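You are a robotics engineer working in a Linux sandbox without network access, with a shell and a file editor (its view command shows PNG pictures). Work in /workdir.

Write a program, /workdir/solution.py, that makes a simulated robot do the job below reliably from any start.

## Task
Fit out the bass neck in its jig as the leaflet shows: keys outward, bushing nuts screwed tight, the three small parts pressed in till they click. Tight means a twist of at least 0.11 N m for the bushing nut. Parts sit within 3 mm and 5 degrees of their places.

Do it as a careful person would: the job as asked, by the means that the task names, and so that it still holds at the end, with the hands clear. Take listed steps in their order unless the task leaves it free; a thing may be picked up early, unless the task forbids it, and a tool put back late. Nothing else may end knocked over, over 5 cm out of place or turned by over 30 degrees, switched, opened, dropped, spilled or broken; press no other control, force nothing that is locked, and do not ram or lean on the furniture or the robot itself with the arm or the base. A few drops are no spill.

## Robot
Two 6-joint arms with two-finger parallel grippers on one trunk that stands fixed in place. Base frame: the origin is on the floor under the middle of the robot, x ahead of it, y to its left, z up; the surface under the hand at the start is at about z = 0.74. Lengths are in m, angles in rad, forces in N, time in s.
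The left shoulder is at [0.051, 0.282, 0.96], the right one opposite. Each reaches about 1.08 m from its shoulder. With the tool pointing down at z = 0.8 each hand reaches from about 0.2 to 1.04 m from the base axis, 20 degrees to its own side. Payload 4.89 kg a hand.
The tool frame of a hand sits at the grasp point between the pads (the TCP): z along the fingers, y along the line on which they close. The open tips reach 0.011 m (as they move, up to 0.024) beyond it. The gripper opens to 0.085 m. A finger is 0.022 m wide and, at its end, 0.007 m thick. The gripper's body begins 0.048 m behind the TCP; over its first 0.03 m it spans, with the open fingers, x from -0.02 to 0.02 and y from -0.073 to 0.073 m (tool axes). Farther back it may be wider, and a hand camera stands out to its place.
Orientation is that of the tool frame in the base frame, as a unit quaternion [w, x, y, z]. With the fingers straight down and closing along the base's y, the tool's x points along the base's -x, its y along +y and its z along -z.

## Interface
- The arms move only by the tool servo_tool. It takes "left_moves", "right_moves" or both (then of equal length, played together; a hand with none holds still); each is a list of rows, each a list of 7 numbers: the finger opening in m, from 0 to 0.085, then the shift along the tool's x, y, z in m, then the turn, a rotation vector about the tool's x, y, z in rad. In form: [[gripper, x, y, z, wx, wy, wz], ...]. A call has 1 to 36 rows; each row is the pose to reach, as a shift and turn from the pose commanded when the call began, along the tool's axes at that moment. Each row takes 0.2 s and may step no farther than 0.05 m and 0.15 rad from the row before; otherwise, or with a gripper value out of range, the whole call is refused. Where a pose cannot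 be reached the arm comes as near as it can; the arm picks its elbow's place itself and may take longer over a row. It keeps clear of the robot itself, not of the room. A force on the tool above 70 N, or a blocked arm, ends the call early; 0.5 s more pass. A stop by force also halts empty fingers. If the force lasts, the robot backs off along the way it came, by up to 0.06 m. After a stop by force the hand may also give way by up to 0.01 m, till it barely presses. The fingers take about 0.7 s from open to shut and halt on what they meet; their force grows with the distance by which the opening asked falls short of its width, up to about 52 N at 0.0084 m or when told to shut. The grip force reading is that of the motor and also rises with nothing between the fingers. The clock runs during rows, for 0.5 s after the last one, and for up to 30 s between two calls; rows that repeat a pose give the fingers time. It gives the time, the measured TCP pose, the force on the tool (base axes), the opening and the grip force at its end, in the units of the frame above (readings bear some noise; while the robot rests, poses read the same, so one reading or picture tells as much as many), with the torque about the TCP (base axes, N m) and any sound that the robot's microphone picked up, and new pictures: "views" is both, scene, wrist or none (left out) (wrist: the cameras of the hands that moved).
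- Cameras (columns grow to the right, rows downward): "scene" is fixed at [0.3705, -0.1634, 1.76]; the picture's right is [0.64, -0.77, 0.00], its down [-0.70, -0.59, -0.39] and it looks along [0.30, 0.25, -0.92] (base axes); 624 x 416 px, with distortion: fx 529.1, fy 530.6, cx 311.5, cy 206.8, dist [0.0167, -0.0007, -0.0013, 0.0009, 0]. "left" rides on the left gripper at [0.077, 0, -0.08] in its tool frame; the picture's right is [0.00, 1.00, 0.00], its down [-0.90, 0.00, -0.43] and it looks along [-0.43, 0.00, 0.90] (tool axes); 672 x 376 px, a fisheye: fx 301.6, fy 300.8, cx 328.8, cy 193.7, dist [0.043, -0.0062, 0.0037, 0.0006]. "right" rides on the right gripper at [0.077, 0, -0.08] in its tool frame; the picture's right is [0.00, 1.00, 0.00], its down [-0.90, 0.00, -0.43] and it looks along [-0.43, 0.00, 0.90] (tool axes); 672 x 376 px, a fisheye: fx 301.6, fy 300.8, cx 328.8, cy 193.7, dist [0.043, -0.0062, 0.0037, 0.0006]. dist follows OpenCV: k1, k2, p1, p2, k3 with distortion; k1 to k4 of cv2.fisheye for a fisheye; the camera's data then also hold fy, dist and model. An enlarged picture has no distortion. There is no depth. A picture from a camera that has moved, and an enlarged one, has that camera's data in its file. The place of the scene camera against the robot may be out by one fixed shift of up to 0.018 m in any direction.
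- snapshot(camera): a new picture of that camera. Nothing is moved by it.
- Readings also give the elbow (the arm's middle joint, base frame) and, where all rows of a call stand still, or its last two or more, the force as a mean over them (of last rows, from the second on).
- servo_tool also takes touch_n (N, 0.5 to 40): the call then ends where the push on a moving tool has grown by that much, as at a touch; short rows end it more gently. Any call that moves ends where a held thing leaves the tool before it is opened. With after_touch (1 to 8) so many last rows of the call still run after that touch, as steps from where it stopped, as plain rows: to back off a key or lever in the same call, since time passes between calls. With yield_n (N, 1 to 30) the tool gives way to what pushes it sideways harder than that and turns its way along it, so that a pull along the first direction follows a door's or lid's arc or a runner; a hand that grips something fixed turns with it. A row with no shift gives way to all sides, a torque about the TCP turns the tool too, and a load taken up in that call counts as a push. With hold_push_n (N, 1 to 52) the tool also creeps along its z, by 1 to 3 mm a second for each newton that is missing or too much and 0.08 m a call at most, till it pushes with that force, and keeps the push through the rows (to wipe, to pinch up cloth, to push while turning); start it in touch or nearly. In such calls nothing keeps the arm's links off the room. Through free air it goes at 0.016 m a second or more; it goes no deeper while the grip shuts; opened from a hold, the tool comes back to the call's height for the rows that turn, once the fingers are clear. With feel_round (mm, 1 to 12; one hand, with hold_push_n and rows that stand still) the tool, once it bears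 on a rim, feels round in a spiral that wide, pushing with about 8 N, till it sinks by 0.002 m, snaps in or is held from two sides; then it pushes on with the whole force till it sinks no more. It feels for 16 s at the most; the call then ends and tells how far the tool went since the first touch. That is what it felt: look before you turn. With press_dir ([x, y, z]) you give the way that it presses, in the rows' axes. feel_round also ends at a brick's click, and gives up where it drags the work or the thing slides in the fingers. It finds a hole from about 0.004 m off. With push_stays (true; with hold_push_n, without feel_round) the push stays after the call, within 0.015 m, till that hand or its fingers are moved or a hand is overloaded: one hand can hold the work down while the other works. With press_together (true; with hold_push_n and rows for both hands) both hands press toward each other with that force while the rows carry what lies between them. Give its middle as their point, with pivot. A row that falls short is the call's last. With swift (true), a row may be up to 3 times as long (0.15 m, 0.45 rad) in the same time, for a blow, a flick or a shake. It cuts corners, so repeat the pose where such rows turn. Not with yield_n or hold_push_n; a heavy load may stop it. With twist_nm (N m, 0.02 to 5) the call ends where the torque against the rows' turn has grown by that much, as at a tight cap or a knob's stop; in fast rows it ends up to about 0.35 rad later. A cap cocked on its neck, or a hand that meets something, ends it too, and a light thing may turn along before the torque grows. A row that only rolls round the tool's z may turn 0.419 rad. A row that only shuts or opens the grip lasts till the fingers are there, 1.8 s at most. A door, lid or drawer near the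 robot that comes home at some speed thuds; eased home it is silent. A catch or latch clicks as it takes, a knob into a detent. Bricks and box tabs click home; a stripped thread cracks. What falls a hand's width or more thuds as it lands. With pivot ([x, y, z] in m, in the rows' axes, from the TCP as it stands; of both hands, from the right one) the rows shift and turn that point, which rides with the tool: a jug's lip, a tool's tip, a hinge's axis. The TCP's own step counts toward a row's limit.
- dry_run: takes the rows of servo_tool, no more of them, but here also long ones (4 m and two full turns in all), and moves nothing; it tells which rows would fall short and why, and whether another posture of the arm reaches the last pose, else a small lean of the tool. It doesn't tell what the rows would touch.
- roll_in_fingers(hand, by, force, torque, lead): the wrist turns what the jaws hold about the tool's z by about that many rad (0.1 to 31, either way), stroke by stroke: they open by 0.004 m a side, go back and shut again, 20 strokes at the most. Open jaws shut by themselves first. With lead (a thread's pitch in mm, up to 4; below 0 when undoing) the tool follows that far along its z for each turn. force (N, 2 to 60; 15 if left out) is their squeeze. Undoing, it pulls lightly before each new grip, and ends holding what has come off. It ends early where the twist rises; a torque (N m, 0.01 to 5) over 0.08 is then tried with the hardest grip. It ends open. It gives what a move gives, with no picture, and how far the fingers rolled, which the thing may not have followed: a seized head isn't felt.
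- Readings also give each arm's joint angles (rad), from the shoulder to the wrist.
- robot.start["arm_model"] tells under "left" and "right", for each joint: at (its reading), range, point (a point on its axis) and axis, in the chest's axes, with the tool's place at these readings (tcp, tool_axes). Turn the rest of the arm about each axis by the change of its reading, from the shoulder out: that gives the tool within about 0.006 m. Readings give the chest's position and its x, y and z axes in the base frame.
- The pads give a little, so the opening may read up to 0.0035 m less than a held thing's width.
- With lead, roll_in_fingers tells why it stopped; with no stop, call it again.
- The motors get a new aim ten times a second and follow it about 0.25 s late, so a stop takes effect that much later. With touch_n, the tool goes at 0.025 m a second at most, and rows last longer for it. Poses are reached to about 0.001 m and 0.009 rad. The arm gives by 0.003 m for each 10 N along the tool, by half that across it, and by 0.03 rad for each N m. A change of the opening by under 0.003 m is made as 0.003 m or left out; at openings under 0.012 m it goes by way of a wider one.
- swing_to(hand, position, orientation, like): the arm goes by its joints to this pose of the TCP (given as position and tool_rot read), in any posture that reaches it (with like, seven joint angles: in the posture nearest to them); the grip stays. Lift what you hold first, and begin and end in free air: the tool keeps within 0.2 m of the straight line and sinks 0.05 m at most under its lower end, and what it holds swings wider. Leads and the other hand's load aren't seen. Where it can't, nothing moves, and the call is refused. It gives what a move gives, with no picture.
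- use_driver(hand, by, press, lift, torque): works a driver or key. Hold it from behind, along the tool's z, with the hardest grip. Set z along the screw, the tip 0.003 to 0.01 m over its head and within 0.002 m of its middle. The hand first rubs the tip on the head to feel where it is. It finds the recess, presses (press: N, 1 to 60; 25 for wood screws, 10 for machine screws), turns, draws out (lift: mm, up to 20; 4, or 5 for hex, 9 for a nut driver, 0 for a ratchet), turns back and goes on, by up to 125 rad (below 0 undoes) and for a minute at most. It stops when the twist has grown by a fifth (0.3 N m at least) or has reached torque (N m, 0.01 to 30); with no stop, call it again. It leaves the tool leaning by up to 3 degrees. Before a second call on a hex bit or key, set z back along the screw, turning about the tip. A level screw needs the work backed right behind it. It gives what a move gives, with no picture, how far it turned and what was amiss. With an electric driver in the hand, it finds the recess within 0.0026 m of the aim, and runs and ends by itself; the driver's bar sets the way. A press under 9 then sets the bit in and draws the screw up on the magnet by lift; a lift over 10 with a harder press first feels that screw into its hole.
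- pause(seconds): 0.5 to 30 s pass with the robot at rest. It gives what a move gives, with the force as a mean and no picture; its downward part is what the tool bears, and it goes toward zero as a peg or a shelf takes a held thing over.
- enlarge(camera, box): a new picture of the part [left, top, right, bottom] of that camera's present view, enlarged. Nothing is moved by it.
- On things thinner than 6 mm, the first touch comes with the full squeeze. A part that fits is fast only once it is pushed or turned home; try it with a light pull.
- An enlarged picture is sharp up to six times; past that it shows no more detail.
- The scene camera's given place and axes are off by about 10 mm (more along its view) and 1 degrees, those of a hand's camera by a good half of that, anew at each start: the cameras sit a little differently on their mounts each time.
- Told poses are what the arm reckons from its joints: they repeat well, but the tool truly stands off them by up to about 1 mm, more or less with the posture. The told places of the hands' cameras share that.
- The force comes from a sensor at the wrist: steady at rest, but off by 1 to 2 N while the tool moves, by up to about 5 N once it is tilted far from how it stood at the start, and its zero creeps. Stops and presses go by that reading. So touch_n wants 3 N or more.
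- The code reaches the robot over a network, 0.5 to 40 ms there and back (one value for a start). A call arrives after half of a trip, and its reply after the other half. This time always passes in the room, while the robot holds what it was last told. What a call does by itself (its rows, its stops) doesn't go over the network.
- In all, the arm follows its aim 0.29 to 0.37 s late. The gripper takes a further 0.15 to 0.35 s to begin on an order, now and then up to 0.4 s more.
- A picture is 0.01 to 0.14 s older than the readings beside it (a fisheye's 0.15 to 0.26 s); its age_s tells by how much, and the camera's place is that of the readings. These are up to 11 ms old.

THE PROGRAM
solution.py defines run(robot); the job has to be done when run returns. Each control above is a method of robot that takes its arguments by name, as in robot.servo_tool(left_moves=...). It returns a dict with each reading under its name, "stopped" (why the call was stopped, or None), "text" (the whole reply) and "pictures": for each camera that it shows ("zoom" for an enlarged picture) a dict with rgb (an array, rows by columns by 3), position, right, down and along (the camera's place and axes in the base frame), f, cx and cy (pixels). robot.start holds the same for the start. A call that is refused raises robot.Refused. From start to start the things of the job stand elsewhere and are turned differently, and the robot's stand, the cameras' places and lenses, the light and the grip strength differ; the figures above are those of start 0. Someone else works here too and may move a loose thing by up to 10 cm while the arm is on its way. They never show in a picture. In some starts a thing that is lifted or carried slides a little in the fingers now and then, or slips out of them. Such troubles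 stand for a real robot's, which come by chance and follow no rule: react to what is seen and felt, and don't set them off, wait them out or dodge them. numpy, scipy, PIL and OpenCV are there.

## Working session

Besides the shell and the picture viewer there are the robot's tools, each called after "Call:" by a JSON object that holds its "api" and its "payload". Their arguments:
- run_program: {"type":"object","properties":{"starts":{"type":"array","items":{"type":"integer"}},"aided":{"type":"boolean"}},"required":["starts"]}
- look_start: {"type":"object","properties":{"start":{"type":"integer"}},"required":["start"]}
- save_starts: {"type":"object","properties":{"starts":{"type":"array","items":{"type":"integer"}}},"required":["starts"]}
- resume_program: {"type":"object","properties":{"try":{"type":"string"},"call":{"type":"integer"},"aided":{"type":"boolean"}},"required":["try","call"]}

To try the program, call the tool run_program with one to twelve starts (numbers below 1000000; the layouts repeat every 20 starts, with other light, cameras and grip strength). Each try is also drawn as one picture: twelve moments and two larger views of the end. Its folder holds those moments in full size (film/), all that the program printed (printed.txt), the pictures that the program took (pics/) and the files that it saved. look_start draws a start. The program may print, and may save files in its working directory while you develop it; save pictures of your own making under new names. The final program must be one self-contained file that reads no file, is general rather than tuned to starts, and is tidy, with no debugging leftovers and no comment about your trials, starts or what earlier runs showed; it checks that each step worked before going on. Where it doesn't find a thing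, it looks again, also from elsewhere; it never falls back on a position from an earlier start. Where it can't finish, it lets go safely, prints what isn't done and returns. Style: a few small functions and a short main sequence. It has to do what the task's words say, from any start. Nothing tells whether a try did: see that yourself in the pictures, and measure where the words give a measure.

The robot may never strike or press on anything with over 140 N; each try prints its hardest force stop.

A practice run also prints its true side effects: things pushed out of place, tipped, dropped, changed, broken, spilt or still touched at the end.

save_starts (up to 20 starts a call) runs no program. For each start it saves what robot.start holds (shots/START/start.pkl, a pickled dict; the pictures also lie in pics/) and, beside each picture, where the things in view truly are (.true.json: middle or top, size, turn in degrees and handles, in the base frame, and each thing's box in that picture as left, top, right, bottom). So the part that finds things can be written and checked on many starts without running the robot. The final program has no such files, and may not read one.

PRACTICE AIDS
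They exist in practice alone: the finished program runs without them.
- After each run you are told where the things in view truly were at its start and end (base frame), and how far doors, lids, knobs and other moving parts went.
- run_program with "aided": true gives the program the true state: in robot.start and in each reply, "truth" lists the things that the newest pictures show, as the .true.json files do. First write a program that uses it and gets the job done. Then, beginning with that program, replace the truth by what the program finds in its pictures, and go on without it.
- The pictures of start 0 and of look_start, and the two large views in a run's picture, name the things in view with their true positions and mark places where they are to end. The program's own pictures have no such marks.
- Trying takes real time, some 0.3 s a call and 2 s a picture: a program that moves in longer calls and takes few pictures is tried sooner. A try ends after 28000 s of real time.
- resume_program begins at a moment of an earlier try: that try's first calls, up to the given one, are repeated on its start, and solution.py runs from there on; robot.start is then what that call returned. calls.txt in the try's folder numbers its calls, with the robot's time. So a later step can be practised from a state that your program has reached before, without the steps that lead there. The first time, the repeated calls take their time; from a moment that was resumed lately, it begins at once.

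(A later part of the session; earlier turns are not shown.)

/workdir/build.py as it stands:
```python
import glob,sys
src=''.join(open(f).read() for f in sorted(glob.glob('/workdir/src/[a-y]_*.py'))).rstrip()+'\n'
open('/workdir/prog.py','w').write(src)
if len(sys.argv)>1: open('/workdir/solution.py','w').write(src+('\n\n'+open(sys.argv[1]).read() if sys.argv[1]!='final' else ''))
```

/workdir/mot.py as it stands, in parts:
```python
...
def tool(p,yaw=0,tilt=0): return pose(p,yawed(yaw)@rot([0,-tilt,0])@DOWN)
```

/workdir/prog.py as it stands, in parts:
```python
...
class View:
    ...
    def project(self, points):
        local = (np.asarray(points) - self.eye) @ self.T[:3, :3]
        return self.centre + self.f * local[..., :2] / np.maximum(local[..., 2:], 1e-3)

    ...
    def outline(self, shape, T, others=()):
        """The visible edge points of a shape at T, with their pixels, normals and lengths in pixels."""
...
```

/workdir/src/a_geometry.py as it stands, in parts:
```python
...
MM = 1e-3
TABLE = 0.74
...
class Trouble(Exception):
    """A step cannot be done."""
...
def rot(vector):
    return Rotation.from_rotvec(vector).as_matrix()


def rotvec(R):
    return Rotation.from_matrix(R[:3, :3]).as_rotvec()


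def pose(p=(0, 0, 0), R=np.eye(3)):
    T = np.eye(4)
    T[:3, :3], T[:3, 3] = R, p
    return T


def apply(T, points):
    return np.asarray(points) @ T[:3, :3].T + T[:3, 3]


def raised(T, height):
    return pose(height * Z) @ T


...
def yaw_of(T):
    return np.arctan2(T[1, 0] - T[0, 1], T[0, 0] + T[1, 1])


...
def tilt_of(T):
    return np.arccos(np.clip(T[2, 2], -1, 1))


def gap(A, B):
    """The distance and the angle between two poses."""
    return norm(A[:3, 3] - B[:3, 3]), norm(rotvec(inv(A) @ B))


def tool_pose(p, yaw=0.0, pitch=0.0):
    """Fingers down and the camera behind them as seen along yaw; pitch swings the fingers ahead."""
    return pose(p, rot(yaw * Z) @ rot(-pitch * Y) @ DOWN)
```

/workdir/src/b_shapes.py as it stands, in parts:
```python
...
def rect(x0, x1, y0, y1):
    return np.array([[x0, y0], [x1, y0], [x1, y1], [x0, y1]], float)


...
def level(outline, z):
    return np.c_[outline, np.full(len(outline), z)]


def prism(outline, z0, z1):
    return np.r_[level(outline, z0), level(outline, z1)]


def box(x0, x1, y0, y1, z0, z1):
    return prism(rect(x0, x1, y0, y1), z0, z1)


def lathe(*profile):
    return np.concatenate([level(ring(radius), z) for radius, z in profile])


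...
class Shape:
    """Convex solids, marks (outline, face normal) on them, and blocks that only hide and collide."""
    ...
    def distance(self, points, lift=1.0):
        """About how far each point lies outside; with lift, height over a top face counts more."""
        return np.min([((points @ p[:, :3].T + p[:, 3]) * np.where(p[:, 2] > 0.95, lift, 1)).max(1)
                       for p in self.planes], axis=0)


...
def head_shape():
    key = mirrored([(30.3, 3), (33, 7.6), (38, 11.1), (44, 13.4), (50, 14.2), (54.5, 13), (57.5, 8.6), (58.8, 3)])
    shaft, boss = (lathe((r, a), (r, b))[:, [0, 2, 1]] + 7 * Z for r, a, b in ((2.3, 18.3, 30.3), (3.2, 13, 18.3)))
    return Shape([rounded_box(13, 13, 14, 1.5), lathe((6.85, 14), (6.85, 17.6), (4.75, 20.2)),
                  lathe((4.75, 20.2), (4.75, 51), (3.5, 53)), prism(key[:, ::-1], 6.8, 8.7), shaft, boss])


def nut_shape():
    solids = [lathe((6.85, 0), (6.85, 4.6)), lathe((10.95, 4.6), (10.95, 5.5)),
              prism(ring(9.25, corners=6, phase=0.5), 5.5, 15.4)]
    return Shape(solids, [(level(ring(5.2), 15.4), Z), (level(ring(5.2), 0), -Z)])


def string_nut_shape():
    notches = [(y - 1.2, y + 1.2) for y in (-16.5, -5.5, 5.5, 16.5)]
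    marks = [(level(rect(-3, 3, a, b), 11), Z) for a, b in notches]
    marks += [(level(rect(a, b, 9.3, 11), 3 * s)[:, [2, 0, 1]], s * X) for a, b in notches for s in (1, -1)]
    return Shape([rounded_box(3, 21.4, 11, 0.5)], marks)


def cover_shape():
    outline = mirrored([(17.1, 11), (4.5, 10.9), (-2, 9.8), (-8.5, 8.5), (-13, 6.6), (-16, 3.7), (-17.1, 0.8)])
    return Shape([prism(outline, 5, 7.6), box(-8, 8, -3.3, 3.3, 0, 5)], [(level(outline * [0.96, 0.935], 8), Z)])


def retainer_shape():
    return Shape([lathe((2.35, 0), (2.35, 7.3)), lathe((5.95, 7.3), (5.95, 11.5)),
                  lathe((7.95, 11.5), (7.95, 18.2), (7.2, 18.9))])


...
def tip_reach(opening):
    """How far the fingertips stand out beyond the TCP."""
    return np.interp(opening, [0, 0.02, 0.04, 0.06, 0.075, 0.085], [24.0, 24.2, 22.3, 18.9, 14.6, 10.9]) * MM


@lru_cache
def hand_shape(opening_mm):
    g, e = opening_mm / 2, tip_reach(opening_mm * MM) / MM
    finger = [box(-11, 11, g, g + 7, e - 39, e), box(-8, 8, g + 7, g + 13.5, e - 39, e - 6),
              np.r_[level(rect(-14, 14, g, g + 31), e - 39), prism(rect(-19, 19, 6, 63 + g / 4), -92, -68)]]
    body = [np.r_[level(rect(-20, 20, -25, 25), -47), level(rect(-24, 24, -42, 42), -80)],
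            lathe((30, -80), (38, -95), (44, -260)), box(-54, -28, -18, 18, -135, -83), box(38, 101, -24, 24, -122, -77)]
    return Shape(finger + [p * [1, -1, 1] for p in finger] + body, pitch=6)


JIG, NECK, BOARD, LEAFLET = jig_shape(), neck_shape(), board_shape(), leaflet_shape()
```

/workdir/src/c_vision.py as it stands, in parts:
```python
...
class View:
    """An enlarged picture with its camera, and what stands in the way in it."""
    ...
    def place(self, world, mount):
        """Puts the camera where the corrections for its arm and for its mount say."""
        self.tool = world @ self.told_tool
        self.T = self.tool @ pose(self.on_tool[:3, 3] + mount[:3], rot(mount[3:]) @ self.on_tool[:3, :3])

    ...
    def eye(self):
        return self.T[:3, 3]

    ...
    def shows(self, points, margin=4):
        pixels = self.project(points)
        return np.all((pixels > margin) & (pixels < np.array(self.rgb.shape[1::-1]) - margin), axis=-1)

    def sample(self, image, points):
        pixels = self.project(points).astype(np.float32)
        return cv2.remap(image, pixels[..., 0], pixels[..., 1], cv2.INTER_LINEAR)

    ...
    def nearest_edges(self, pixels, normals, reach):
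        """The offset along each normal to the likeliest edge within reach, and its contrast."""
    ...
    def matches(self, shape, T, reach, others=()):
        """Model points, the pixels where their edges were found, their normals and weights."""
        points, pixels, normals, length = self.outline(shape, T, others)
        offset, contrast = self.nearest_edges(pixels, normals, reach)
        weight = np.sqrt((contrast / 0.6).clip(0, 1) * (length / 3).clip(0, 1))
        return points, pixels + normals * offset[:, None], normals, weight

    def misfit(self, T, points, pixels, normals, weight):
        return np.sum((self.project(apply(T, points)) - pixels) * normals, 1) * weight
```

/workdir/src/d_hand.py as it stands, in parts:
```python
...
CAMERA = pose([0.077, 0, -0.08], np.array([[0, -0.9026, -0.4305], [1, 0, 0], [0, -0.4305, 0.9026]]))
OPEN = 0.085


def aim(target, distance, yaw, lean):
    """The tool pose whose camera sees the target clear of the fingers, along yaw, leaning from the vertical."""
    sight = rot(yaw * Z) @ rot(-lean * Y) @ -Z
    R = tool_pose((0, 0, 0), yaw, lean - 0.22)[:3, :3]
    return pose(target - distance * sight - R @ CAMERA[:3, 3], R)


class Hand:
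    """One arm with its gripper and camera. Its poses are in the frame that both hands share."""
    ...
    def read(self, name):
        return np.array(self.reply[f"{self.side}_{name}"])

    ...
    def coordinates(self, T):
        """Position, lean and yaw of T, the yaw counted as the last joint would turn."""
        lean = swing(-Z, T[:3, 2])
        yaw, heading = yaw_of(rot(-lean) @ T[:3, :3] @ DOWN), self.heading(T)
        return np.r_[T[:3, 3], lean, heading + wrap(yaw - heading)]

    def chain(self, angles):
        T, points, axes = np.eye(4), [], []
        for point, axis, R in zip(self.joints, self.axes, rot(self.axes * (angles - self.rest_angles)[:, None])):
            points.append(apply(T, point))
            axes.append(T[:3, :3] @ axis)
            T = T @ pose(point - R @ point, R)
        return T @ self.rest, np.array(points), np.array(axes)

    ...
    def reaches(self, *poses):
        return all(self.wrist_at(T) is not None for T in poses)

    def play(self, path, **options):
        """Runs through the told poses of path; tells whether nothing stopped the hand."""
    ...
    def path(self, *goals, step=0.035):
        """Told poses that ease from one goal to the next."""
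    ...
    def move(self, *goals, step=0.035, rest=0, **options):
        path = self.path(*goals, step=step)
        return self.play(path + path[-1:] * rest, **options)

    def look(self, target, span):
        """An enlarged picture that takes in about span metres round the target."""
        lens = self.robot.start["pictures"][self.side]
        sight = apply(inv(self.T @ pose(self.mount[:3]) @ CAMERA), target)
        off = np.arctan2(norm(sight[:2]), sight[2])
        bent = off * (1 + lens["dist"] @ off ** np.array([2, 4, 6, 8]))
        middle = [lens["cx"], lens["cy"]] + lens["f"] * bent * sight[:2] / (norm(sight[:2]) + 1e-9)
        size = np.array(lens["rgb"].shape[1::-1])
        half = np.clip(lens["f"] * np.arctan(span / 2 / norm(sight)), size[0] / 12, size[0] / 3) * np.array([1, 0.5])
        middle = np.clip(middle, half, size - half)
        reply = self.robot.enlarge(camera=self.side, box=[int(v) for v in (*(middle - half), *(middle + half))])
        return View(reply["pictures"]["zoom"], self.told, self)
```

```bash
cd /workdir && cat > dv.py <<'EOF'
"dev helpers"
import pickle, json, time
import numpy as np, cv2
from prog import *
np.set_printoptions(suppress=True,precision=4,linewidth=170)
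def sheet(name,ims,cols=3,scale=1.0):
    ims=[cv2.resize(i,None,fx=scale,fy=scale,interpolation=cv2.INTER_AREA if scale<1 else cv2.INTER_CUBIC) for i in ims]
    h=max(i.shape[0] for i in ims); w=max(i.shape[1] for i in ims); rows=(len(ims)+cols-1)//cols
    M=np.zeros((h*rows,w*min(cols,len(ims)),3),np.uint8)
    for k,i in enumerate(ims): M[(k//cols)*h:(k//cols)*h+i.shape[0],(k%cols)*w:(k%cols)*w+i.shape[1]]=i
    cv2.imwrite(name,M[...,::-1])
def draw(v,items,k=1,im=None,others=()):
    im=cv2.resize(v.rgb,None,fx=k,fy=k,interpolation=cv2.INTER_CUBIC) if im is None else im
    cols=[(255,0,255),(0,255,0),(0,255,255),(255,255,0),(255,80,0)]
    for n,(shape,T) in enumerate(items):
        for p in v.outline(shape,T,others)[1]: cv2.circle(im,tuple(int(round(16*((c+.5)*k-.5))) for c in p),9,cols[n%5],-1,cv2.LINE_AA,4)
    return im
def cut(v,im,P,half,k=1):
    c=(v.project(P)*k).astype(int); im=cv2.copyMakeBorder(im,half,half,half,half,0); c=np.clip(c,0,im.shape[0]-2*half)
    return im[c[1]:c[1]+2*half,c[0]:c[0]+2*half]
EOF
python3 -c "
from dv import *
d=pickle.load(open('runs/006_start19/data.pkl','rb'))
print([ (v['side'][0],v['tag'],int(v['pic']['f'])) for v in d['views']])
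sheet('tmp/m.png',[v['pic']['rgb'] for v in d['views']],8,.28)
"
```

```text
[('l', 'first', 448), ('l', 'cal', 558), ('l', 'cal', 633), ('l', 'cal', 585), ('l', 'cal', 582), ('l', 'cal', 585), ('l', 'cal', 582), ('l', 'survey', 572), ('l', 'survey', 573), ('l', 'survey', 573), ('l', 'survey', 573), ('l', 'survey', 573), ('l', 'survey', 570), ('l', 'survey', 570), ('l', 'survey', 573), ('l', 'survey', 573), ('r', 'cal', 559), ('r', 'cal', 634), ('r', 'cal', 584), ('r', 'cal', 582), ('r', 'cal', 583), ('r', 'cal', 581), ('r', 'survey', 570), ('r', 'survey', 570), ('r', 'survey', 570), ('r', 'survey', 570), ('r', 'survey', 570), ('r', 'survey', 570), ('r', 'survey', 572), ('r', 'survey', 572), ('r', 'survey', 569)]
```

View /workdir/tmp/m.png

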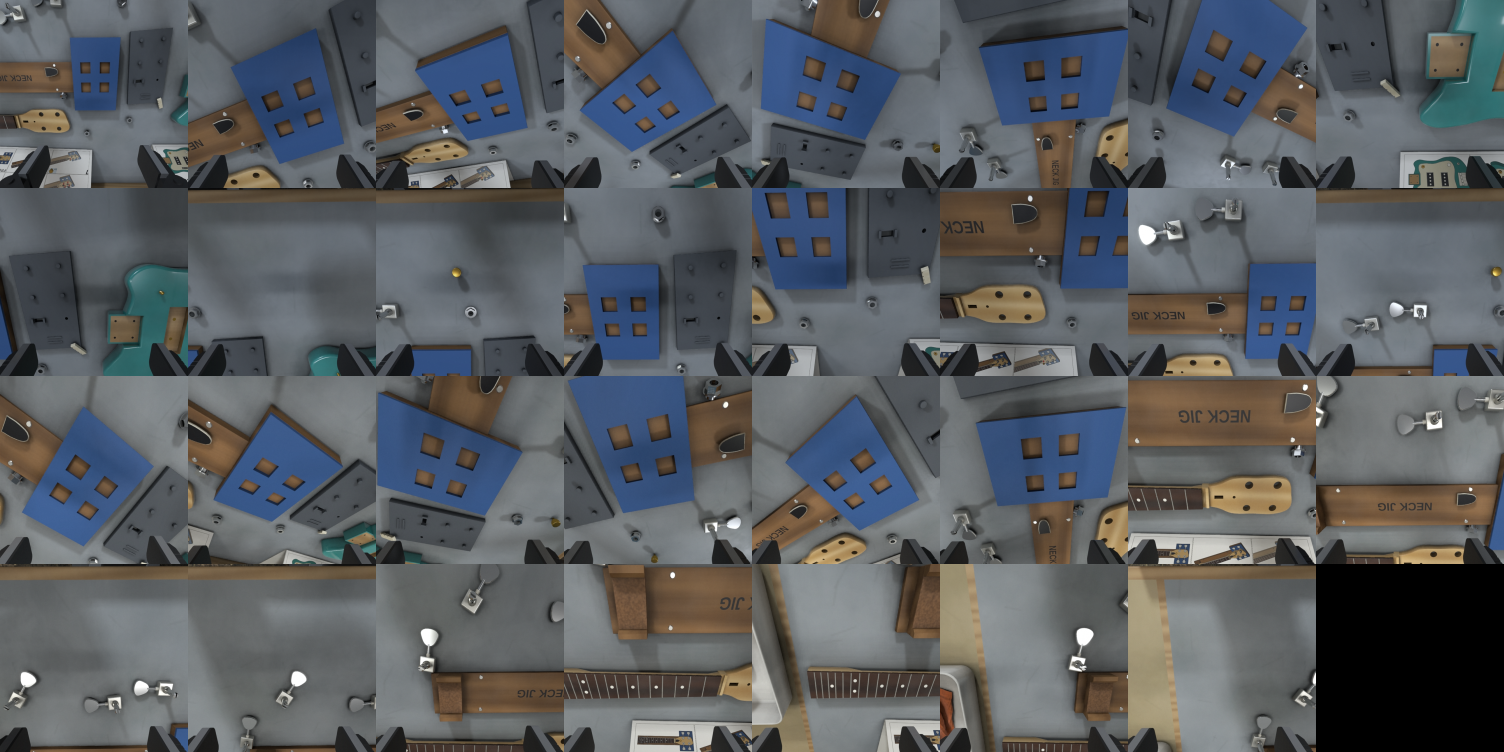

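```bash
cd /workdir && cat > tmp/o.py <<'EOF'
import json,numpy as np
def things(s):
    out={}
    for c in ('scene','left','right'):
        for t in json.load(open(f'/workdir/shots/{s}/pics/000_{c}.true.json'))['things']: out[(t['name'],tuple(t['centre']))]=t
    return list(out.values())
if __name__=='__main__':
  small=('machine head','bushing nut','string nut','truss rod cover','string retainer')
  print({t['name']:t['size'] for s in range(20) for t in things(s) if t['name'] not in small})
  for s in range(20):
    T=things(s); row=[]
    for o in T:
        if o['name'] in small or o['name'] in('parts board',): continue
        a=np.radians(o['yaw']); R=np.array([[np.cos(a),np.sin(a)],[-np.sin(a),np.cos(a)]])
        ds=[(np.linalg.norm((abs(R@(np.array(p['centre'][:2])-o['centre'][:2]))-np.array(o['size'][:2])/2).clip(0)),p['name']) for p in T if p['name'] in small]
        d,n=min(ds)
        if d<.11: row.append(f"{o['name'][:18]}:{d*1e3:.0f}({n[:8]})")
    print(s,len([p for p in T if p['name'] in small]),row)
EOF
python3 tmp/o.py
```

```text
Traceback (most recent call last):
  File "/workdir/tmp/o.py", line 9, in <module>
    print({t['name']:t['size'] for s in range(20) for t in things(s) if t['name'] not in small})
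                     ~^^^^^^^^
KeyError: 'size'
```

```bash
cd /workdir && sed -i "s/return list(out.values())/return [t for t in out.values() if 'size' in t]/" tmp/o.py && python3 tmp/o.py; python3 -c "
import json,glob
print({t['name']:t for f in glob.glob('/workdir/shots/*/pics/*.true.json') for t in json.load(open(f))['things'] if 'size' not in t})"
```

```text
{'bass neck': [0.504, 0.081, 0.025], 'parts board': [0.104, 0.184, 0.019], 'white tub': [0.31, 0.235, 0.07], 'sticker roll': [0.051, 0.051, 0.024], 'bass neck leaflet': [0.42, 0.17, 0.277], 'bass body': [0.352, 0.264, 0.054], 'bass body leaflet': [0.42, 0.17, 0.277]}
0 11 ['bass neck:33(bushing )']
1 11 []
2 11 []
3 11 ['bass neck:76(bushing )']
4 11 ['bass neck:55(machine )']
5 11 ['bass neck:88(bushing )', 'bass neck leaflet:51(truss ro)', 'bass body:75(bushing )']
6 11 ['bass neck:35(bushing )', 'bass neck leaflet:73(bushing )', 'bass body:41(bushing )']
7 11 ['bass neck:43(truss ro)']
8 11 ['bass neck:100(machine )']
9 11 ['bass neck:38(string r)', 'bass neck leaflet:48(string r)']
10 11 ['bass neck:51(bushing )']
11 11 ['bass body:35(bushing )']
12 11 ['bass neck:46(bushing )']
13 11 ['bass neck:47(truss ro)']
14 11 ['bass body:69(string n)']
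15 11 ['bass neck:96(bushing )']
16 11 ['bass neck:100(string n)', 'bass neck leaflet:75(string n)']
17 11 ['bass neck:48(string n)']
18 11 ['bass neck:100(truss ro)']
19 11 ['bass neck:45(bushing )', 'bass neck leaflet:70(bushing )', 'bass body:50(string n)']
{'orange t-shirt': {'name': 'orange t-shirt', 'centre': [0.628, -0.676, 0.776], 'corners': [[0.675, -0.794, 0.752], [0.727, -0.711, 0.746], [0.557, -0.577, 0.748], [0.527, -0.626, 0.748]], 'top_z': 0.855, 'own_corners': [[0.549, -0.68, 0.745], [0.621, -0.672, 0.745], [0.677, -0.774, 0.745], [0.573, -0.599, 0.745]], 'lies_open': 0.21, 'neck': [0.712, -0.699, 0.749], 'box': [-32, 124, 22, 218]}}
```

```bash
cd /workdir && python3 - <<'EOF'
s=open('src/c_vision.py').read()
a=s.index("    def misfit(self")
s=s[:a]+'''    def misfit(self, T, points, pixels, normals):
        return np.sum((self.project(apply(T, points)) - pixels) * normals, 1)

    def slopes(self, points, normals):
        """How the offset along each normal grows with a shift of its point."""
        local = (points - self.eye) @ self.T[:3, :3]
        inward = -np.sum(normals * local[:, :2], 1) / local[:, 2]
        return self.f / local[:, 2:] * np.c_[normals, inward] @ self.T[:3, :3].T

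    def pixels_per_mm(self, point):
        return self.f * MM / norm(point - self.eye)


LYING = np.array([20 * MM, 20 * MM, 0.01 * MM, 1e-4, 1e-4, 1])
LOOSE = np.array([20 * MM, 20 * MM, 5 * MM, 0.3, 0.3, 1])


def refine(views, shape, T, slack=LYING, reaches=(3, 2, 1.2, 0.7, 0.4), others=(), frame=None):
    """The pose near T that fits the views best. Slack is how far it may shift and turn along
    the axes of frame; reaches, in millimetres, how far off an edge may lie in each round."""
    frame = pose(apply(T, shape.middle)) if frame is None else frame
    local, change = inv(frame) @ T, np.zeros(6)
    for reach in reaches:
        pixels = [max(2, reach * view.pixels_per_mm(apply(T, shape.middle))) for view in views]
        found = [view.matches(shape, T, wide, others) for view, wide in zip(views, pixels)]
        for _ in range(3):
            rows, errors = [np.diag(1 / slack)], [change / slack]
            for view, wide, (points, targets, normals, weight) in zip(views, pixels, found):
                error = view.misfit(T, points, targets, normals)
                weight = weight / np.hypot(1, 3 * error / wide) * 2 / wide
                slope = view.slopes(apply(T, points), normals) @ frame[:3, :3]
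                lever = apply(inv(frame) @ T, points) - change[:3]
                rows.append(np.c_[slope, np.cross(lever, slope)] * weight[:, None])
                errors.append(error * weight)
            change -= np.linalg.lstsq(np.concatenate(rows), np.concatenate(errors), rcond=None)[0]
            T = frame @ pose(change[:3], rot(change[3:])) @ local
    return T


def evidence(views, shape, T, others=(), reach=0.5):
    """The share of the shape's visible edges that the views bear out, from 0 to 1."""
    seen = total = 0
    for view in views:
        _, pixels, normals, length = view.outline(shape, T, others)
        scale = view.pixels_per_mm(apply(T, shape.middle))
        wide = max(1.5, reach * scale)
        offset, contrast = view.nearest_edges(pixels, normals, wide)
        seen += length @ ((contrast / 0.6).clip(0, 1) * np.exp(-(offset / wide) ** 2)) / scale
        total += length.sum() / scale
    return seen / (total + 10)


'''
open('src/c_vision.py','w').write(s)
EOF
cat > src/e_jig.py <<'EOF'
# ---------------------------------------------------------------- the jig, and the cameras' mounts

def plan(T, half, step):
    """A square grid of points in the plane z = 0 of T, rows along y and columns along x."""
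    ticks = np.arange(-half, half + step / 2, step)
    return apply(T, np.stack([*np.meshgrid(ticks, ticks), np.zeros((len(ticks),) * 2)], -1))


def spot_jig(view, around, half):
    """The pose of the jig near a point, by the blue plate and the wood in and beside it; None if it isn't there."""
    step = 3 * MM
    grid = plan(pose([*around[:2], TABLE + 24 * MM]), half, step)
    colour = view.sample(view.rgb, grid) / view.white + 0.05
    blue = (np.log(colour[..., 2] / colour[..., 1]) / 0.3).clip(0, 1) * view.shows(grid)
    wood = (np.log(colour[..., 0] / colour[..., 2]) / 0.4).clip(0, 1) * view.shows(grid)
    best, T = 0.55, None
    for yaw in np.arange(0, 2 * np.pi, 0.07):
        x, y, _ = np.moveaxis(plan(pose(R=rot(-yaw * Z)), 0.15, step) / MM, -1, 0)
        pocket = (abs(abs(x) - 26) < 13) & (abs(abs(y) - 25) < 13)
        plate, arm = (abs(x) < 62) & (abs(y) < 92) & ~pocket, (x > 70) & (abs(y) < 36)
        rim = (abs(x) < 80) & (abs(y) < 110) & ~plate & ~pocket
        terms = (blue, plate, 0.8), (blue, pocket, -0.4), (blue, rim, -0.4), (wood, arm, 0.2)
        score = sum(weight * cv2.filter2D(image, -1, mask / mask.sum(), borderType=cv2.BORDER_CONSTANT)
                    for image, mask, weight in terms)
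        if score.max() > best:
            best, T = score.max(), pose(grid.reshape(-1, 3)[score.argmax()] - 24 * MM * Z, rot(yaw * Z))
    return T


def calibrate(views, guess):
    """The error of a camera's mount, and the pose of the jig as that arm reckons it."""
    found = []
    for view in views:
        T = spot_jig(view, guess[:3, 3], 0.17)
        if T is not None:
            T = refine([view], JIG, T, [0.02, 0.02, 0.01, 0.01, 0.01, 0.1] * np.ones(6), (6, 4, 3, 2, 1.5, 1))
            if evidence([view], JIG, T, reach=1) > 0.4:
                found.append((view, view.matches(JIG, T, 2)))
    if len(found) < 4:
        raise Trouble("the jig's plate is not seen well enough to measure by")
    slack = np.array([0.02] * 6 + [0.1, 0.1, 0.002, 0.002, 0.002, 1])

    def misfits(x):
        for view in views:
            view.place(np.eye(4), x[:6])
        T = guess @ pose(x[6:9], rot(x[9:]))
        return np.concatenate([view.misfit(T, *match[:3]) * match[3] for view, match in found] + [x / slack])

    x = least_squares(misfits, np.zeros(12), x_scale=0.01).x
    for reach in (3, 2, 1.5):
        x = least_squares(misfits, x, x_scale=0.01, loss="cauchy", f_scale=0.5).x
        misfits(x)
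        found = [(view, view.matches(JIG, guess @ pose(x[6:9], rot(x[9:])), reach)) for view, _ in found]
    return x[:6], guess @ pose(x[6:9], rot(x[9:]))


EOF
cat >> dv.py <<'EOF'
class FakeHand:
    def __init__(s): s.world,s.mount,s.white,s.width=np.eye(4),np.zeros(6),np.ones(3),.085
def load(path):
    d=pickle.load(open(path,'rb')); V=[]; H={'left':FakeHand(),'right':FakeHand()}
    for side in H:
        px=np.concatenate([q['pic']['rgb'][::8,::8].reshape(-1,3) for q in d['views'] if q['side']==side and q['tag']=='survey'] or [d['start']['pictures'][side]['rgb'].reshape(-1,3)])
        H[side].white=np.median(px,0)
    for q in d['views']:
        H[q['side']].width=q['width']; v=View(q['pic'],q['tool'],H[q['side']]); v.side,v.tag=q['side'],q['tag']; V.append(v)
    return d,V,H
EOF
python3 build.py; cat > t5.py <<'EOF'
from dv import *
for s in (5,19,14):
    d,V,H=load(f'runs/006_start{s}/data.pkl'); t=time.time()
    J=spot_jig(V[0],[.62,.1],.35); print(s,H['left'].white,H['right'].white,J[:3,3],yaw_of(J),time.time()-t)
    if s==14: break
    for side in H:
        vs=[v for v in V if v.side==side and v.tag=='cal']
        m,T=calibrate(vs,J); print(side,m*1e3,T[:3,3],rotvec(T@inv(pose(R=rot(-np.pi/2*Z)))),time.time()-t)
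        print([round(evidence([v],JIG,T),2) for v in vs],[ (1e3*(refine([v],JIG,T,reaches=(1,1,.7))-T)[:2,3]).round(2) for v in vs])
EOF
python3 t5.py
```

```text
5 [101.  96.  98.] [124. 109. 101.] [0.567 0.11  0.74 ] -1.593185307179586 1.096569299697876Traceback (most recent call last):
  File "/workdir/t5.py", line 8, in <module>
    m,T=calibrate(vs,J); print(side,m*1e3,T[:3,3],rotvec(T@inv(pose(R=rot(-np.pi/2*Z)))),time.time()-t)
        ~~~~~~~~~^^^^^^
  File "/workdir/prog.py", line 551, in calibrate
    raise Trouble("the jig's plate is not seen well enough to measure by")
prog.Trouble: the jig's plate is not seen well enough to measure by
```

```bash
cd /workdir && cat > t5b.py <<'EOF'
from dv import *
d,V,H=load(f'runs/006_start5/data.pkl')
J=spot_jig(V[0],[.62,.1],.35); ims=[]
for v in V[1:7]:
    T=spot_jig(v,J[:3,3],.17)
    if T is None: print(None); ims.append(v.rgb); continue
    U=refine([v], JIG, T, [0.02, 0.02, 0.01, 0.01, 0.01, 0.1] * np.ones(6), (6, 4, 3, 2, 1.5, 1))
    print(T[:3,3],yaw_of(T),U[:3,3],evidence([v],JIG,U,reach=1)); ims.append(draw(v,[(JIG,T),(JIG,U)]))
sheet('tmp/m.png',ims,3,.6)
EOF
python3 t5b.py
```

```text
[0.568 0.108 0.74 ] -1.593185307179586 [0.568 0.108 0.74 ] 0.0
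[0.568 0.105 0.74 ] -1.593185307179586 [0.568 0.105 0.74 ] 0.0
[0.562 0.111 0.74 ] -1.593185307179586 [0.562 0.111 0.74 ] 0.0
[0.556 0.105 0.74 ] -1.593185307179586 [0.556 0.105 0.74 ] 0.0
[0.568 0.099 0.74 ] -1.593185307179586 [0.568 0.099 0.74 ] 0.0
[0.562 0.099 0.74 ] -1.593185307179586 [0.562 0.099 0.74 ] 0.0
```

View /workdir/tmp/m.png

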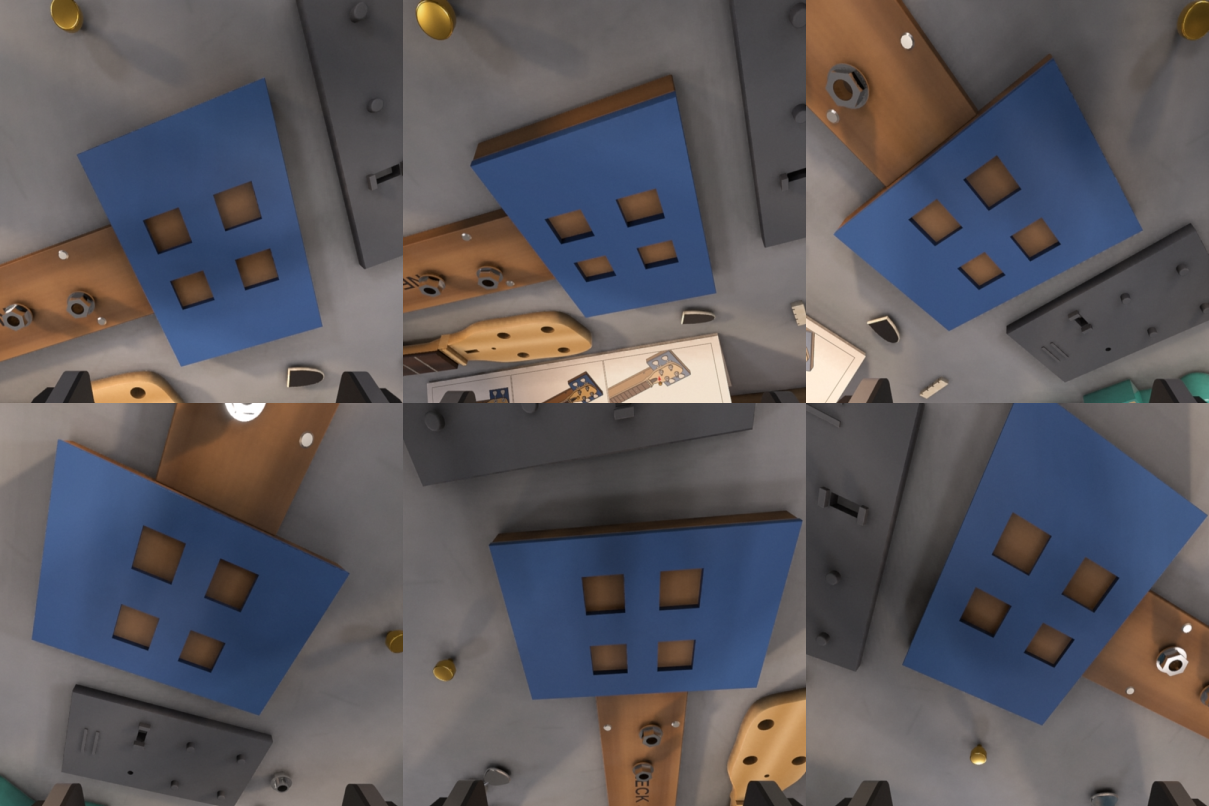

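```bash
cd /workdir && python3 - <<'EOF'
s=open('src/b_shapes.py').read()
a=s.index("@lru_cache\ndef hand_shape"); b=s.index("JIG, NECK")
s=s[:a]+'''@lru_cache
def hand_shape(opening_mm, whole=False):
    """The fingers, which the hand's camera sees, or the whole hand."""
    g, e = opening_mm / 2, tip_reach(opening_mm * MM) / MM
    finger = [box(-11, 11, g, g + 7, e - 39, e), box(-8, 8, g + 7, g + 13.5, e - 39, e - 6),
              np.r_[level(rect(-14, 14, g, g + 31), e - 39), prism(rect(-19, 19, 6, 63 + g / 4), -92, -68)]]
    body = [np.r_[level(rect(-20, 20, -25, 25), -47), level(rect(-24, 24, -42, 42), -80)],
            lathe((30, -80), (38, -95), (44, -260)), box(-54, -28, -18, 18, -135, -83), box(38, 101, -24, 24, -122, -77)]
    return Shape(finger + [p * [1, -1, 1] for p in finger] + body * whole, pitch=6)


'''+s[b:]
open('src/b_shapes.py','w').write(s)
EOF
python3 build.py; python3 t5.py
```

```text
5 [101.  96.  98.] [124. 109. 101.] [0.567 0.11  0.74 ] -1.593185307179586 1.1004295349121094
left [ 4.5028 -3.6558  0.2102  2.8648 -1.057   3.078 ] [0.5628 0.1037 0.7401] [ 0.0063 -0.0009 -0.0027] 4.721148490905762
[np.float64(0.92), np.float64(0.94), np.float64(0.81), np.float64(0.77), np.float64(0.87), np.float64(0.9)] [array([-0.01, -0.06]), array([-0.04, -0.02]), array([-0.08,  0.17]), array([ 0.09, -0.02]), array([-0.04,  0.09]), array([ 0.03, -0.09])]
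right [-1.1653  1.8003  8.5468 -8.4529  0.1261  3.315 ] [0.5619 0.101  0.7399] [ 0.0042  0.001  -0.0008] 8.410606384277344
[np.float64(0.92), np.float64(0.86), np.float64(0.84), np.float64(0.83), np.float64(0.86), np.float64(0.8)] [array([0.07, 0.03]), array([0.04, 0.07]), array([ 0.06, -0.01]), array([-0.11, -0.18]), array([ 0.03, -0.02]), array([-0.17,  0.15])]
19 [ 87.  91. 100.] [108. 104. 103.] [0.552 0.101 0.74 ] -1.593185307179586 1.1158289909362793
left [ -3.6621  -0.159   -7.1495  -0.8459 -13.8605  -5.7536] [0.5613 0.1008 0.7388] [ 0.0022 -0.0001  0.0134] 4.823204755783081
[np.float64(0.9), np.float64(0.91), np.float64(0.85), np.float64(0.79), np.float64(0.9), np.float64(0.8)] [array([ 0.03, -0.04]), array([-0.12, -0.1 ]), array([-0.11,  0.07]), array([-0.05,  0.09]), array([ 0.05, -0.07]), array([0.34, 0.07])]
right [ -4.0693   3.0198  -1.7673 -11.8951  -7.3278   2.1828] [0.5617 0.1023 0.74  ] [0.0012 0.0005 0.0024] 8.502376794815063
[np.float64(0.89), np.float64(0.89), np.float64(0.87), np.float64(0.93), np.float64(0.86), np.float64(0.84)] [array([ 0.04, -0.25]), array([-0.04, -0.04]), array([-0.07,  0.06]), array([0.02, 0.02]), array([0.09, 0.12]), array([-0.05, -0.06])]
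14 [110. 125. 125.] [ 97. 105. 112.] [ 0.669 -0.004  0.74 ] -1.593185307179586 1.0181355476379395
```

```bash
cd /workdir && cat > t6.py <<'EOF'
from dv import *
class Rb: pass
def ik(h,T):
    heading=h.heading(T); q=np.array([-h.sign*heading,.4,1.6,2,1.57,h.sign*(h.coordinates(T)[6]-heading)])
    for _ in range(40):
        F,points,axes=h.chain(q); e=np.r_[T[:3,3]-F[:3,3],rotvec(T@inv(F))]
        Jm=np.c_[np.cross(axes,F[:3,3]-points),axes].T; st=Jm.T@np.linalg.solve(Jm@Jm.T+1e-4*np.eye(6),e); q+=st/max(1,2*abs(st).max())
    return Jm
for s in (5,19):
    d,V,H=load(f'runs/006_start{s}/data.pkl'); rb=Rb(); rb.start=d['start']
    J=spot_jig(V[0],[.62,.1],.35)
    for side in H:
        h=Hand(rb,side); vs=[v for v in V if v.side==side and v.tag=='cal']
        m,T=calibrate(vs,J)
        vs=[v for v in V if v.side==side and v.shows(T[:3,3],100)]
        for v in vs: v.place(np.eye(4),m); v.J=ik(h,v.told_tool); v.M=v.matches(JIG,refine([v],JIG,T,reaches=(2,1,1)),2)
        T0=pose(T[:3,3],rot(yaw_of(T)*Z))
        for model,n,sg in (('none',0,1),('rigid',2,.01),('tcp',2,.01),('joint',6,.005),('joint',6,.001)):
            def res(x):
                out=[]
                for v in vs:
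                    e=x[10:]; p=v.told_tool[:3,3]
                    if model=='none': W=np.eye(4)
                    if model=='rigid': W=pose(T0[:3,3],rot([*e,0]))@pose(-T0[:3,3])
                    if model=='tcp': W=pose(p,rot([*e,0]))@pose(-p)
                    if model=='joint': dd=v.J@e; W=pose(p+dd[:3],rot(dd[3:]))@pose(-p)
                    v.place(W,x[:6]); out.append(v.misfit(T0@pose(x[6:9],rot(x[9]*Z)),*v.M[:3])*v.M[3])
                return np.concatenate(out+[x[10:]/sg])
            r=least_squares(res,np.r_[m,np.zeros(4+n)],x_scale=.01,loss='cauchy',f_scale=.5)
            print(s,side,len(vs),model,'cost %.1f'%r.cost,(r.x*1e3).round(1),round(T0[2,3]+r.x[8],4))
EOF
python3 t6.py
```

```text
5 left 11 none cost 525.8 [ 4.5 -3.1  0.7  5.4 -0.4  0.   0.1  0.1 -0.5  1.8] 0.7397
5 left 11 rigid cost 467.1 [ 4.3 -3.4  0.7  4.5 -0.  -0.1 -0.1  0.  -0.4  2.9 -6.4 -0.3] 0.7397
5 left 11 tcp cost 477.5 [ 4.3 -3.9  0.5  2.1  0.1  0.9  1.   0.  -0.3  1.5 -5.1  0.1] 0.7399
5 left 11 joint cost 465.0 [ 3.5 -3.3  0.3  5.   2.9  0.7  0.9  1.4  1.2  1.1 -0.  -1.7 -0.7  1.8 -0.8 -0.3] 0.7414
5 left 11 joint cost 465.8 [ 3.5 -3.2  0.3  5.   2.9  1.   0.9  1.4  1.2  1.1 -0.  -1.7 -0.7  1.8 -0.8 -0. ] 0.7414
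5 right 6 none cost 274.9 [-1.1  1.6  8.6 -8.6 -0.2 -0.8 -0.   0.   0.   3.5] 0.7399
5 right 6 rigid cost 254.1 [-1.2  1.8  8.5 -8.4  0.2  3.7  0.  -0.  -0.  -0.3 -4.2 -1.1] 0.7398
5 right 6 tcp cost 256.8 [-1.2  1.6  8.7 -8.8  0.3  1.1  0.6  0.2 -0.1  2.1 -3.4 -1. ] 0.7397
5 right 6 joint cost 256.4 [-1.1  1.4  8.6 -9.1  0.3 -2.   0.6 -0.3 -1.8  6.2  0.2  1.6  1.5  1.3  1.2 -1.1] 0.7381
5 right 6 joint cost 257.3 [-1.1  1.3  8.7 -9.1  0.3 -3.2  0.7 -0.2 -1.7  6.2  0.   1.4  1.4  1.1  1.1 -0. ] 0.7382
19 left 10 none cost 462.2 [ -3.3   1.5  -7.1   2.7 -15.7   9.1   0.5   0.1   0.3 -15.8] 0.739
19 left 10 rigid cost 439.2 [ -3.4   1.3  -7.2   1.9 -15.4   8.9   0.4   0.1   0.3 -15.1  -3.6   0.8] 0.7391
19 left 10 tcp cost 449.9 [ -3.5   1.1  -7.2   1.2 -15.1   9.4   1.    0.2   0.4 -15.8  -2.5  -0.3] 0.7392
19 left 10 joint cost 407.4 [  -4.5   -5.6   -7.8    3.5  -12.5  -93.6  -23.    16.4    0.5   30.9  -46.7    1.3   -0.8    1.9    1.8 -102.5] 0.7393
19 left 10 joint cost 392.3 [ -20.7  -45.8   -7.3   -0.4  -13.2 -699.     0.     1.5    1.   -14.1    0.2    0.9   -2.4    1.1    2.9 -706.1] 0.7397
19 right 6 none cost 198.7 [ -4.    2.8  -1.8 -12.3  -7.6   0.4  -0.   -0.    0.    1.7] 0.74
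19 right 6 rigid cost 195.9 [ -4.1   3.   -1.8 -12.   -7.2   2.2  -0.   -0.   -0.    0.1  -1.3  -0.6] 0.74
19 right 6 tcp cost 194.6 [ -4.2   3.1  -1.8 -11.7  -6.9   3.    0.2   0.2   0.   -0.8  -1.1  -1.3] 0.74
19 right 6 joint cost 195.5 [ -4.2   2.9  -2.1 -12.4  -7.1   1.1  -0.1   0.3  -0.9   1.6  -0.1   2.2  -0.3   1.3   0.1  -0.8] 0.739
19 right 6 joint cost 196.1 [ -4.2   2.8  -2.1 -12.4  -7.1   0.4  -0.1   0.2  -0.9   1.7  -0.    2.   -0.2   1.2   0.1  -0. ] 0.7391
```

```bash
cd /workdir && python3 - <<'EOF'
s=open('src/e_jig.py').read()
s=s.replace("slack = np.array([0.02] * 6 + [0.1, 0.1, 0.002, 0.002, 0.002, 1])","slack = np.array([0.02] * 6 + [0.1, 0.1, 0.002, 1])")
s=s.replace("rot(x[9:])","rot(x[9] * Z)").replace("np.zeros(12)","np.zeros(10)")
open('src/e_jig.py','w').write(s)
s=open('src/d_hand.py').read()
s=s.replace('''    def look(self, target, span):''','''    def travel(self, goal, rest=2):
        """Goes to the goal above everything that lies on the bench."""
        here = self.world @ self.commanded
        if gap(here, goal)[0] < 0.03 and gap(here, goal)[1] < 0.2:
            return self.move(goal, rest=rest)
        way = [raised(T, max(0, CRUISE - T[2, 3])) for T in (here, goal)]
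        return self.move(*way, goal, rest=rest)

    def settle(self, goal):
        """Goes to the goal and takes out the play of the joints."""
        self.move(goal, step=0.01, rest=2)
        for _ in range(3):
            miss = goal[:3, 3] - self.T[:3, 3]
            if norm(miss) < 0.15 * MM:
                break
            self.play([pose(0.7 * miss) @ self.commanded] * 3)

    def shift(self, by, step=0.01, **options):
        """Moves in a straight line from where the hand is aimed; tells whether nothing stopped it."""
        count = int(np.ceil(norm(by) / step + 1e-9))
        return self.play([pose(by * (k + 1) / count) @ self.commanded for k in range(count)], **options)

    def grip(self, opening):
        self.opening = float(np.clip(opening, 0, OPEN))
        self.play([self.commanded] * 4)

    def look(self, target, span):''')
s=s.replace("OPEN = 0.085\n","OPEN = 0.085\nCRUISE = TABLE + 0.17\n")
open('src/d_hand.py','w').write(s)
EOF
cat > src/f_bench.py <<'EOF'
# ---------------------------------------------------------------- the things on the bench

@dataclass(eq=False)
class Kind:
    """A sort of thing, and how it is held for fitting: over which point of its foot, how wide it
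    is there, how high the fingertips stand (all in millimetres) and at which yaws of the tool."""
    name: str
    shape: Shape
    over: float = 0
    width: float = 0
    tips: float = 0
    yaws: tuple = ()

    def grips(self):
        height = self.tips * MM + tip_reach(self.width * MM)
        return [tool_pose([self.over * MM, 0, height], np.radians(yaw)) for yaw in self.yaws]


JIG_KIND = Kind("jig", JIG)
BOARD_KIND = Kind("parts board", BOARD)
NECK_KIND = Kind("bass neck", NECK, 200, 46.5, 4, (0, 180))
HEAD = Kind("machine head", head_shape(), 0, 9.5, 26, range(0, 360, 30))
NUT = Kind("bushing nut", nut_shape(), 0, 16, 7, range(30, 360, 60))
STRING_NUT = Kind("string nut", string_nut_shape(), 0, 6, 6.5, (90, 270))
COVER = Kind("truss rod cover", cover_shape(), 6, 22, 4.5, (0, 180))
RETAINER = Kind("string retainer", retainer_shape(), 0, 15.9, 9, range(0, 360, 30))


@dataclass(eq=False)
class Thing:
    kind: Kind
    T: np.ndarray
    fitted: bool = False

    @property
    def middle(self):
        return apply(self.T, self.kind.shape.middle)


class Bench:
    """Both hands, and what is known to lie before them."""

    def __init__(self, robot):
        self.hands = [Hand(robot, "left"), Hand(robot, "right")]
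        self.things = []

    def all(self, kind):
        return [thing for thing in self.things if thing.kind is kind]

    def solids(self, near, *but, within=0.12):
        """The shapes and poses of the things near a point."""
        return [(t.kind.shape, t.T) for t in self.things
                if t not in but and norm(t.middle - near) < t.kind.shape.radius + within]

    def other(self, hand):
        return self.hands[hand is self.hands[0]]

    def park(self, hand):
        home = tool_pose([0.42, 0.6 * hand.sign, 1.05])
        if gap(hand.T, home)[0] > 0.02:
            hand.travel(home, rest=0)

    def go(self, hand, goal):
        self.park(self.other(hand))
        if not hand.travel(goal) or gap(hand.T, goal)[0] > 4 * MM:
            raise Trouble(f"the {hand.side} hand does not get to where it should")

    def clearance(self, T, opening, *but):
        """The least gap between a hand at T and the things, up to 2 cm."""
        hand = hand_shape(round(opening / MM), whole=True)
        points = apply(T, np.r_[hand.points, hand.samples[:, :3]])
        gaps = [0.02, 4 * (points[:, 2].min() - TABLE)]
        for shape, place in self.solids(T[:3, 3], *but, within=0.2):
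            local = apply(inv(place), points)
            local = local[np.all((local > shape.points.min(0) - 0.02) & (local < shape.points.max(0) + 0.02), 1)]
            if len(local):
                gaps += [shape.distance(local, 4).min(), hand.distance(apply(inv(T) @ place, shape.points)).min()]
        return min(gaps)


EOF
cat > devrun.py <<'EOF'
"dev-only helpers for runs"
import pickle, numpy as np, cv2, time
class Counted:
    def __init__(s,robot): s.__dict__.update(r=robot,n=0,start=robot.start,Refused=robot.Refused,last=robot.start)
    def __getattr__(s,name):
        f=getattr(s.r,name)
        def g(**k):
            s.n+=1; s.last=f(**k); return s.last
        return g
EOF
cat > dev_common.py <<'EOF'
import sys, pickle; sys.path.insert(0,'/workdir')
from devrun import Counted
from dv import sheet, draw, cut
KINDS={k.name:k for k in (JIG_KIND,BOARD_KIND,NECK_KIND,HEAD,NUT,STRING_NUT,COVER,RETAINER)}
def save_state(b,name):
    pickle.dump(dict(hands=[{k:v for k,v in h.__dict__.items() if k!='robot'} for h in b.hands],things=[(t.kind.name,t.T,t.fitted) for t in b.things]),open(f'/workdir/tmp/{name}.pkl','wb'))
    print('saved',name,'at call',b.hands[0].robot.n)
def load_state(robot,name):
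    d=pickle.load(open(f'/workdir/tmp/{name}.pkl','rb')); b=Bench.__new__(Bench); b.hands=[]
    robot.start=pickle.load(open('/workdir/tmp/start_%s.pkl'%name.split('_')[0],'rb'))
    for q in d['hands']:
        h=Hand.__new__(Hand); h.__dict__.update(q); h.robot=robot; b.hands.append(h)
    b.things=[Thing(KINDS[n],T,f) for n,T,f in d['things']]
    return b
def mm(v): return (np.asarray(v)*1e3).round(2)
def pp(T): return f"{mm(T[:3,3])} yaw {np.degrees(yaw_of(T)):.2f} tilt {np.degrees(tilt_of(T)):.2f}"
def force(h): return h.read('contact_force').round(1)
EOF
cat > dev_a.py <<'EOF'
exec(open('/workdir/dev_common.py').read())
import json
def run(robot):
    robot=Counted(robot); b=Bench(robot); L,R=b.hands
    pickle.dump(dict(robot.start),open('/workdir/tmp/start_s0.pkl','wb'))
    b.go(L,aim(np.array([.62,.1,TABLE]),.4,0,.2)); v=L.look([.62,.1,TABLE],.55); v.white=np.median(v.rgb.reshape(-1,3),0)
    J=spot_jig(v,[.62,.1],.35); P=J[:3,3]+24*MM*Z; jig=None
    for h in (R,L):
        views=[]
        for yaw,lean,d,off in [(-2.3,.4,.23,0),(-1.3,.5,.24,0),(0,.3,.25,-.07),(0,.75,.26,0),(0,.3,.25,.07),(1.3,.5,.24,0),(2.3,.4,.23,0)]:
            y=yaw+h.heading(tool_pose(P))
            for le in (lean,lean+.2,lean+.4,lean-.2):
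                T=aim(P+off*rot(y*Z)@Y,d,y,le)
                if h.reaches(T): break
            else: print('skip',h.side,yaw); continue
            b.go(h,T); views.append(h.look(P,.27))
        h.white=np.median(np.concatenate([v.rgb[::8,::8].reshape(-1,3) for v in views]),0)
        for v in views: v.white=h.white
        h.mount,T=calibrate(views,J); print(h.side,mm(h.mount),pp(T))
        if jig is None: jig=raised(T,TABLE-T[2,3])
        h.world=pose(jig[:3,3]-T[:3,3])
    b.things=[Thing(JIG_KIND,jig)]
    save_state(b,'s0_cal')
EOF
python3 build.py dev_a.py
```

```text
(no output)
```

Call:
{"api": "run_program", "payload": {"starts": [0], "aided": true}}

```text
start 0: the program ran to its end; ended at 97 s after 42 calls; force stops 0; side effects: none; picture: runs/007_start0/film.png
truly, at the start (base frame, m): bass neck middle [0.852, -0.143, 0.752], turned -92.0 degrees; machine head middle [0.557, 0.3, 0.766], turned 11.0 degrees; machine head middle [0.527, 0.037, 0.766], turned 172.0 degrees; machine head middle [0.733, -0.308, 0.766], turned 85.0 degrees; machine head middle [0.612, -0.299, 0.766], turned 46.0 degrees; bushing nut middle [0.58, 0.039, 0.748], turned -167.0 degrees; bushing nut middle [0.645, 0.37, 0.748], turned -40.0 degrees; bushing nut middle [0.844, 0.142, 0.748], turned -134.0 degrees; bushing nut middle [0.571, -0.04, 0.748], turned -160.0 degrees; string nut middle [0.861, 0.208, 0.743], turned -142.0 degrees; truss rod cover middle [0.498, 0.157, 0.744], turned -152.0 degrees; string retainer middle [0.617, 0.079, 0.749], turned -111.0 degrees; parts board middle [0.755, 0.321, 0.749], turned -90.0 degrees
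truly, at the end (base frame, m): bass neck middle [0.852, -0.143, 0.752], turned -92.0 degrees; machine head middle [0.557, 0.3, 0.766], turned 11.0 degrees; machine head middle [0.527, 0.037, 0.766], turned 172.0 degrees; machine head middle [0.733, -0.308, 0.766], turned 85.0 degrees; machine head middle [0.612, -0.299, 0.766], turned 46.0 degrees; bushing nut middle [0.58, 0.039, 0.748], turned -167.0 degrees; bushing nut middle [0.645, 0.37, 0.748], turned -40.0 degrees; bushing nut middle [0.844, 0.142, 0.748], turned -134.0 degrees; bushing nut middle [0.571, -0.04, 0.748], turned -160.0 degrees; string nut middle [0.861, 0.208, 0.743], turned -142.0 degrees; truss rod cover middle [0.498, 0.157, 0.744], turned -152.0 degrees; string retainer middle [0.617, 0.079, 0.749], turned -111.0 degrees; parts board middle [0.755, 0.321, 0.749], turned -90.0 degrees; clothes brush middle [0.465, -0.675, 0.818], turned -82.0 degrees; folded orange t-shirt middle [0.507, -0.677, 0.792], turned -90.0 degrees; sticker roll middle [0.555, -0.69, 0.814], turned -90.0 degrees
right [12.09  0.82 -3.62 -1.99 -1.19 -7.46] [711.32 151.61 739.23] yaw -90.06 tilt 0.00
left [ -7.45  -4.3    1.26   6.73   1.59 -13.37] [713.73 150.53 740.14] yaw -90.08 tilt 0.00
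saved s0_cal at call 42
```

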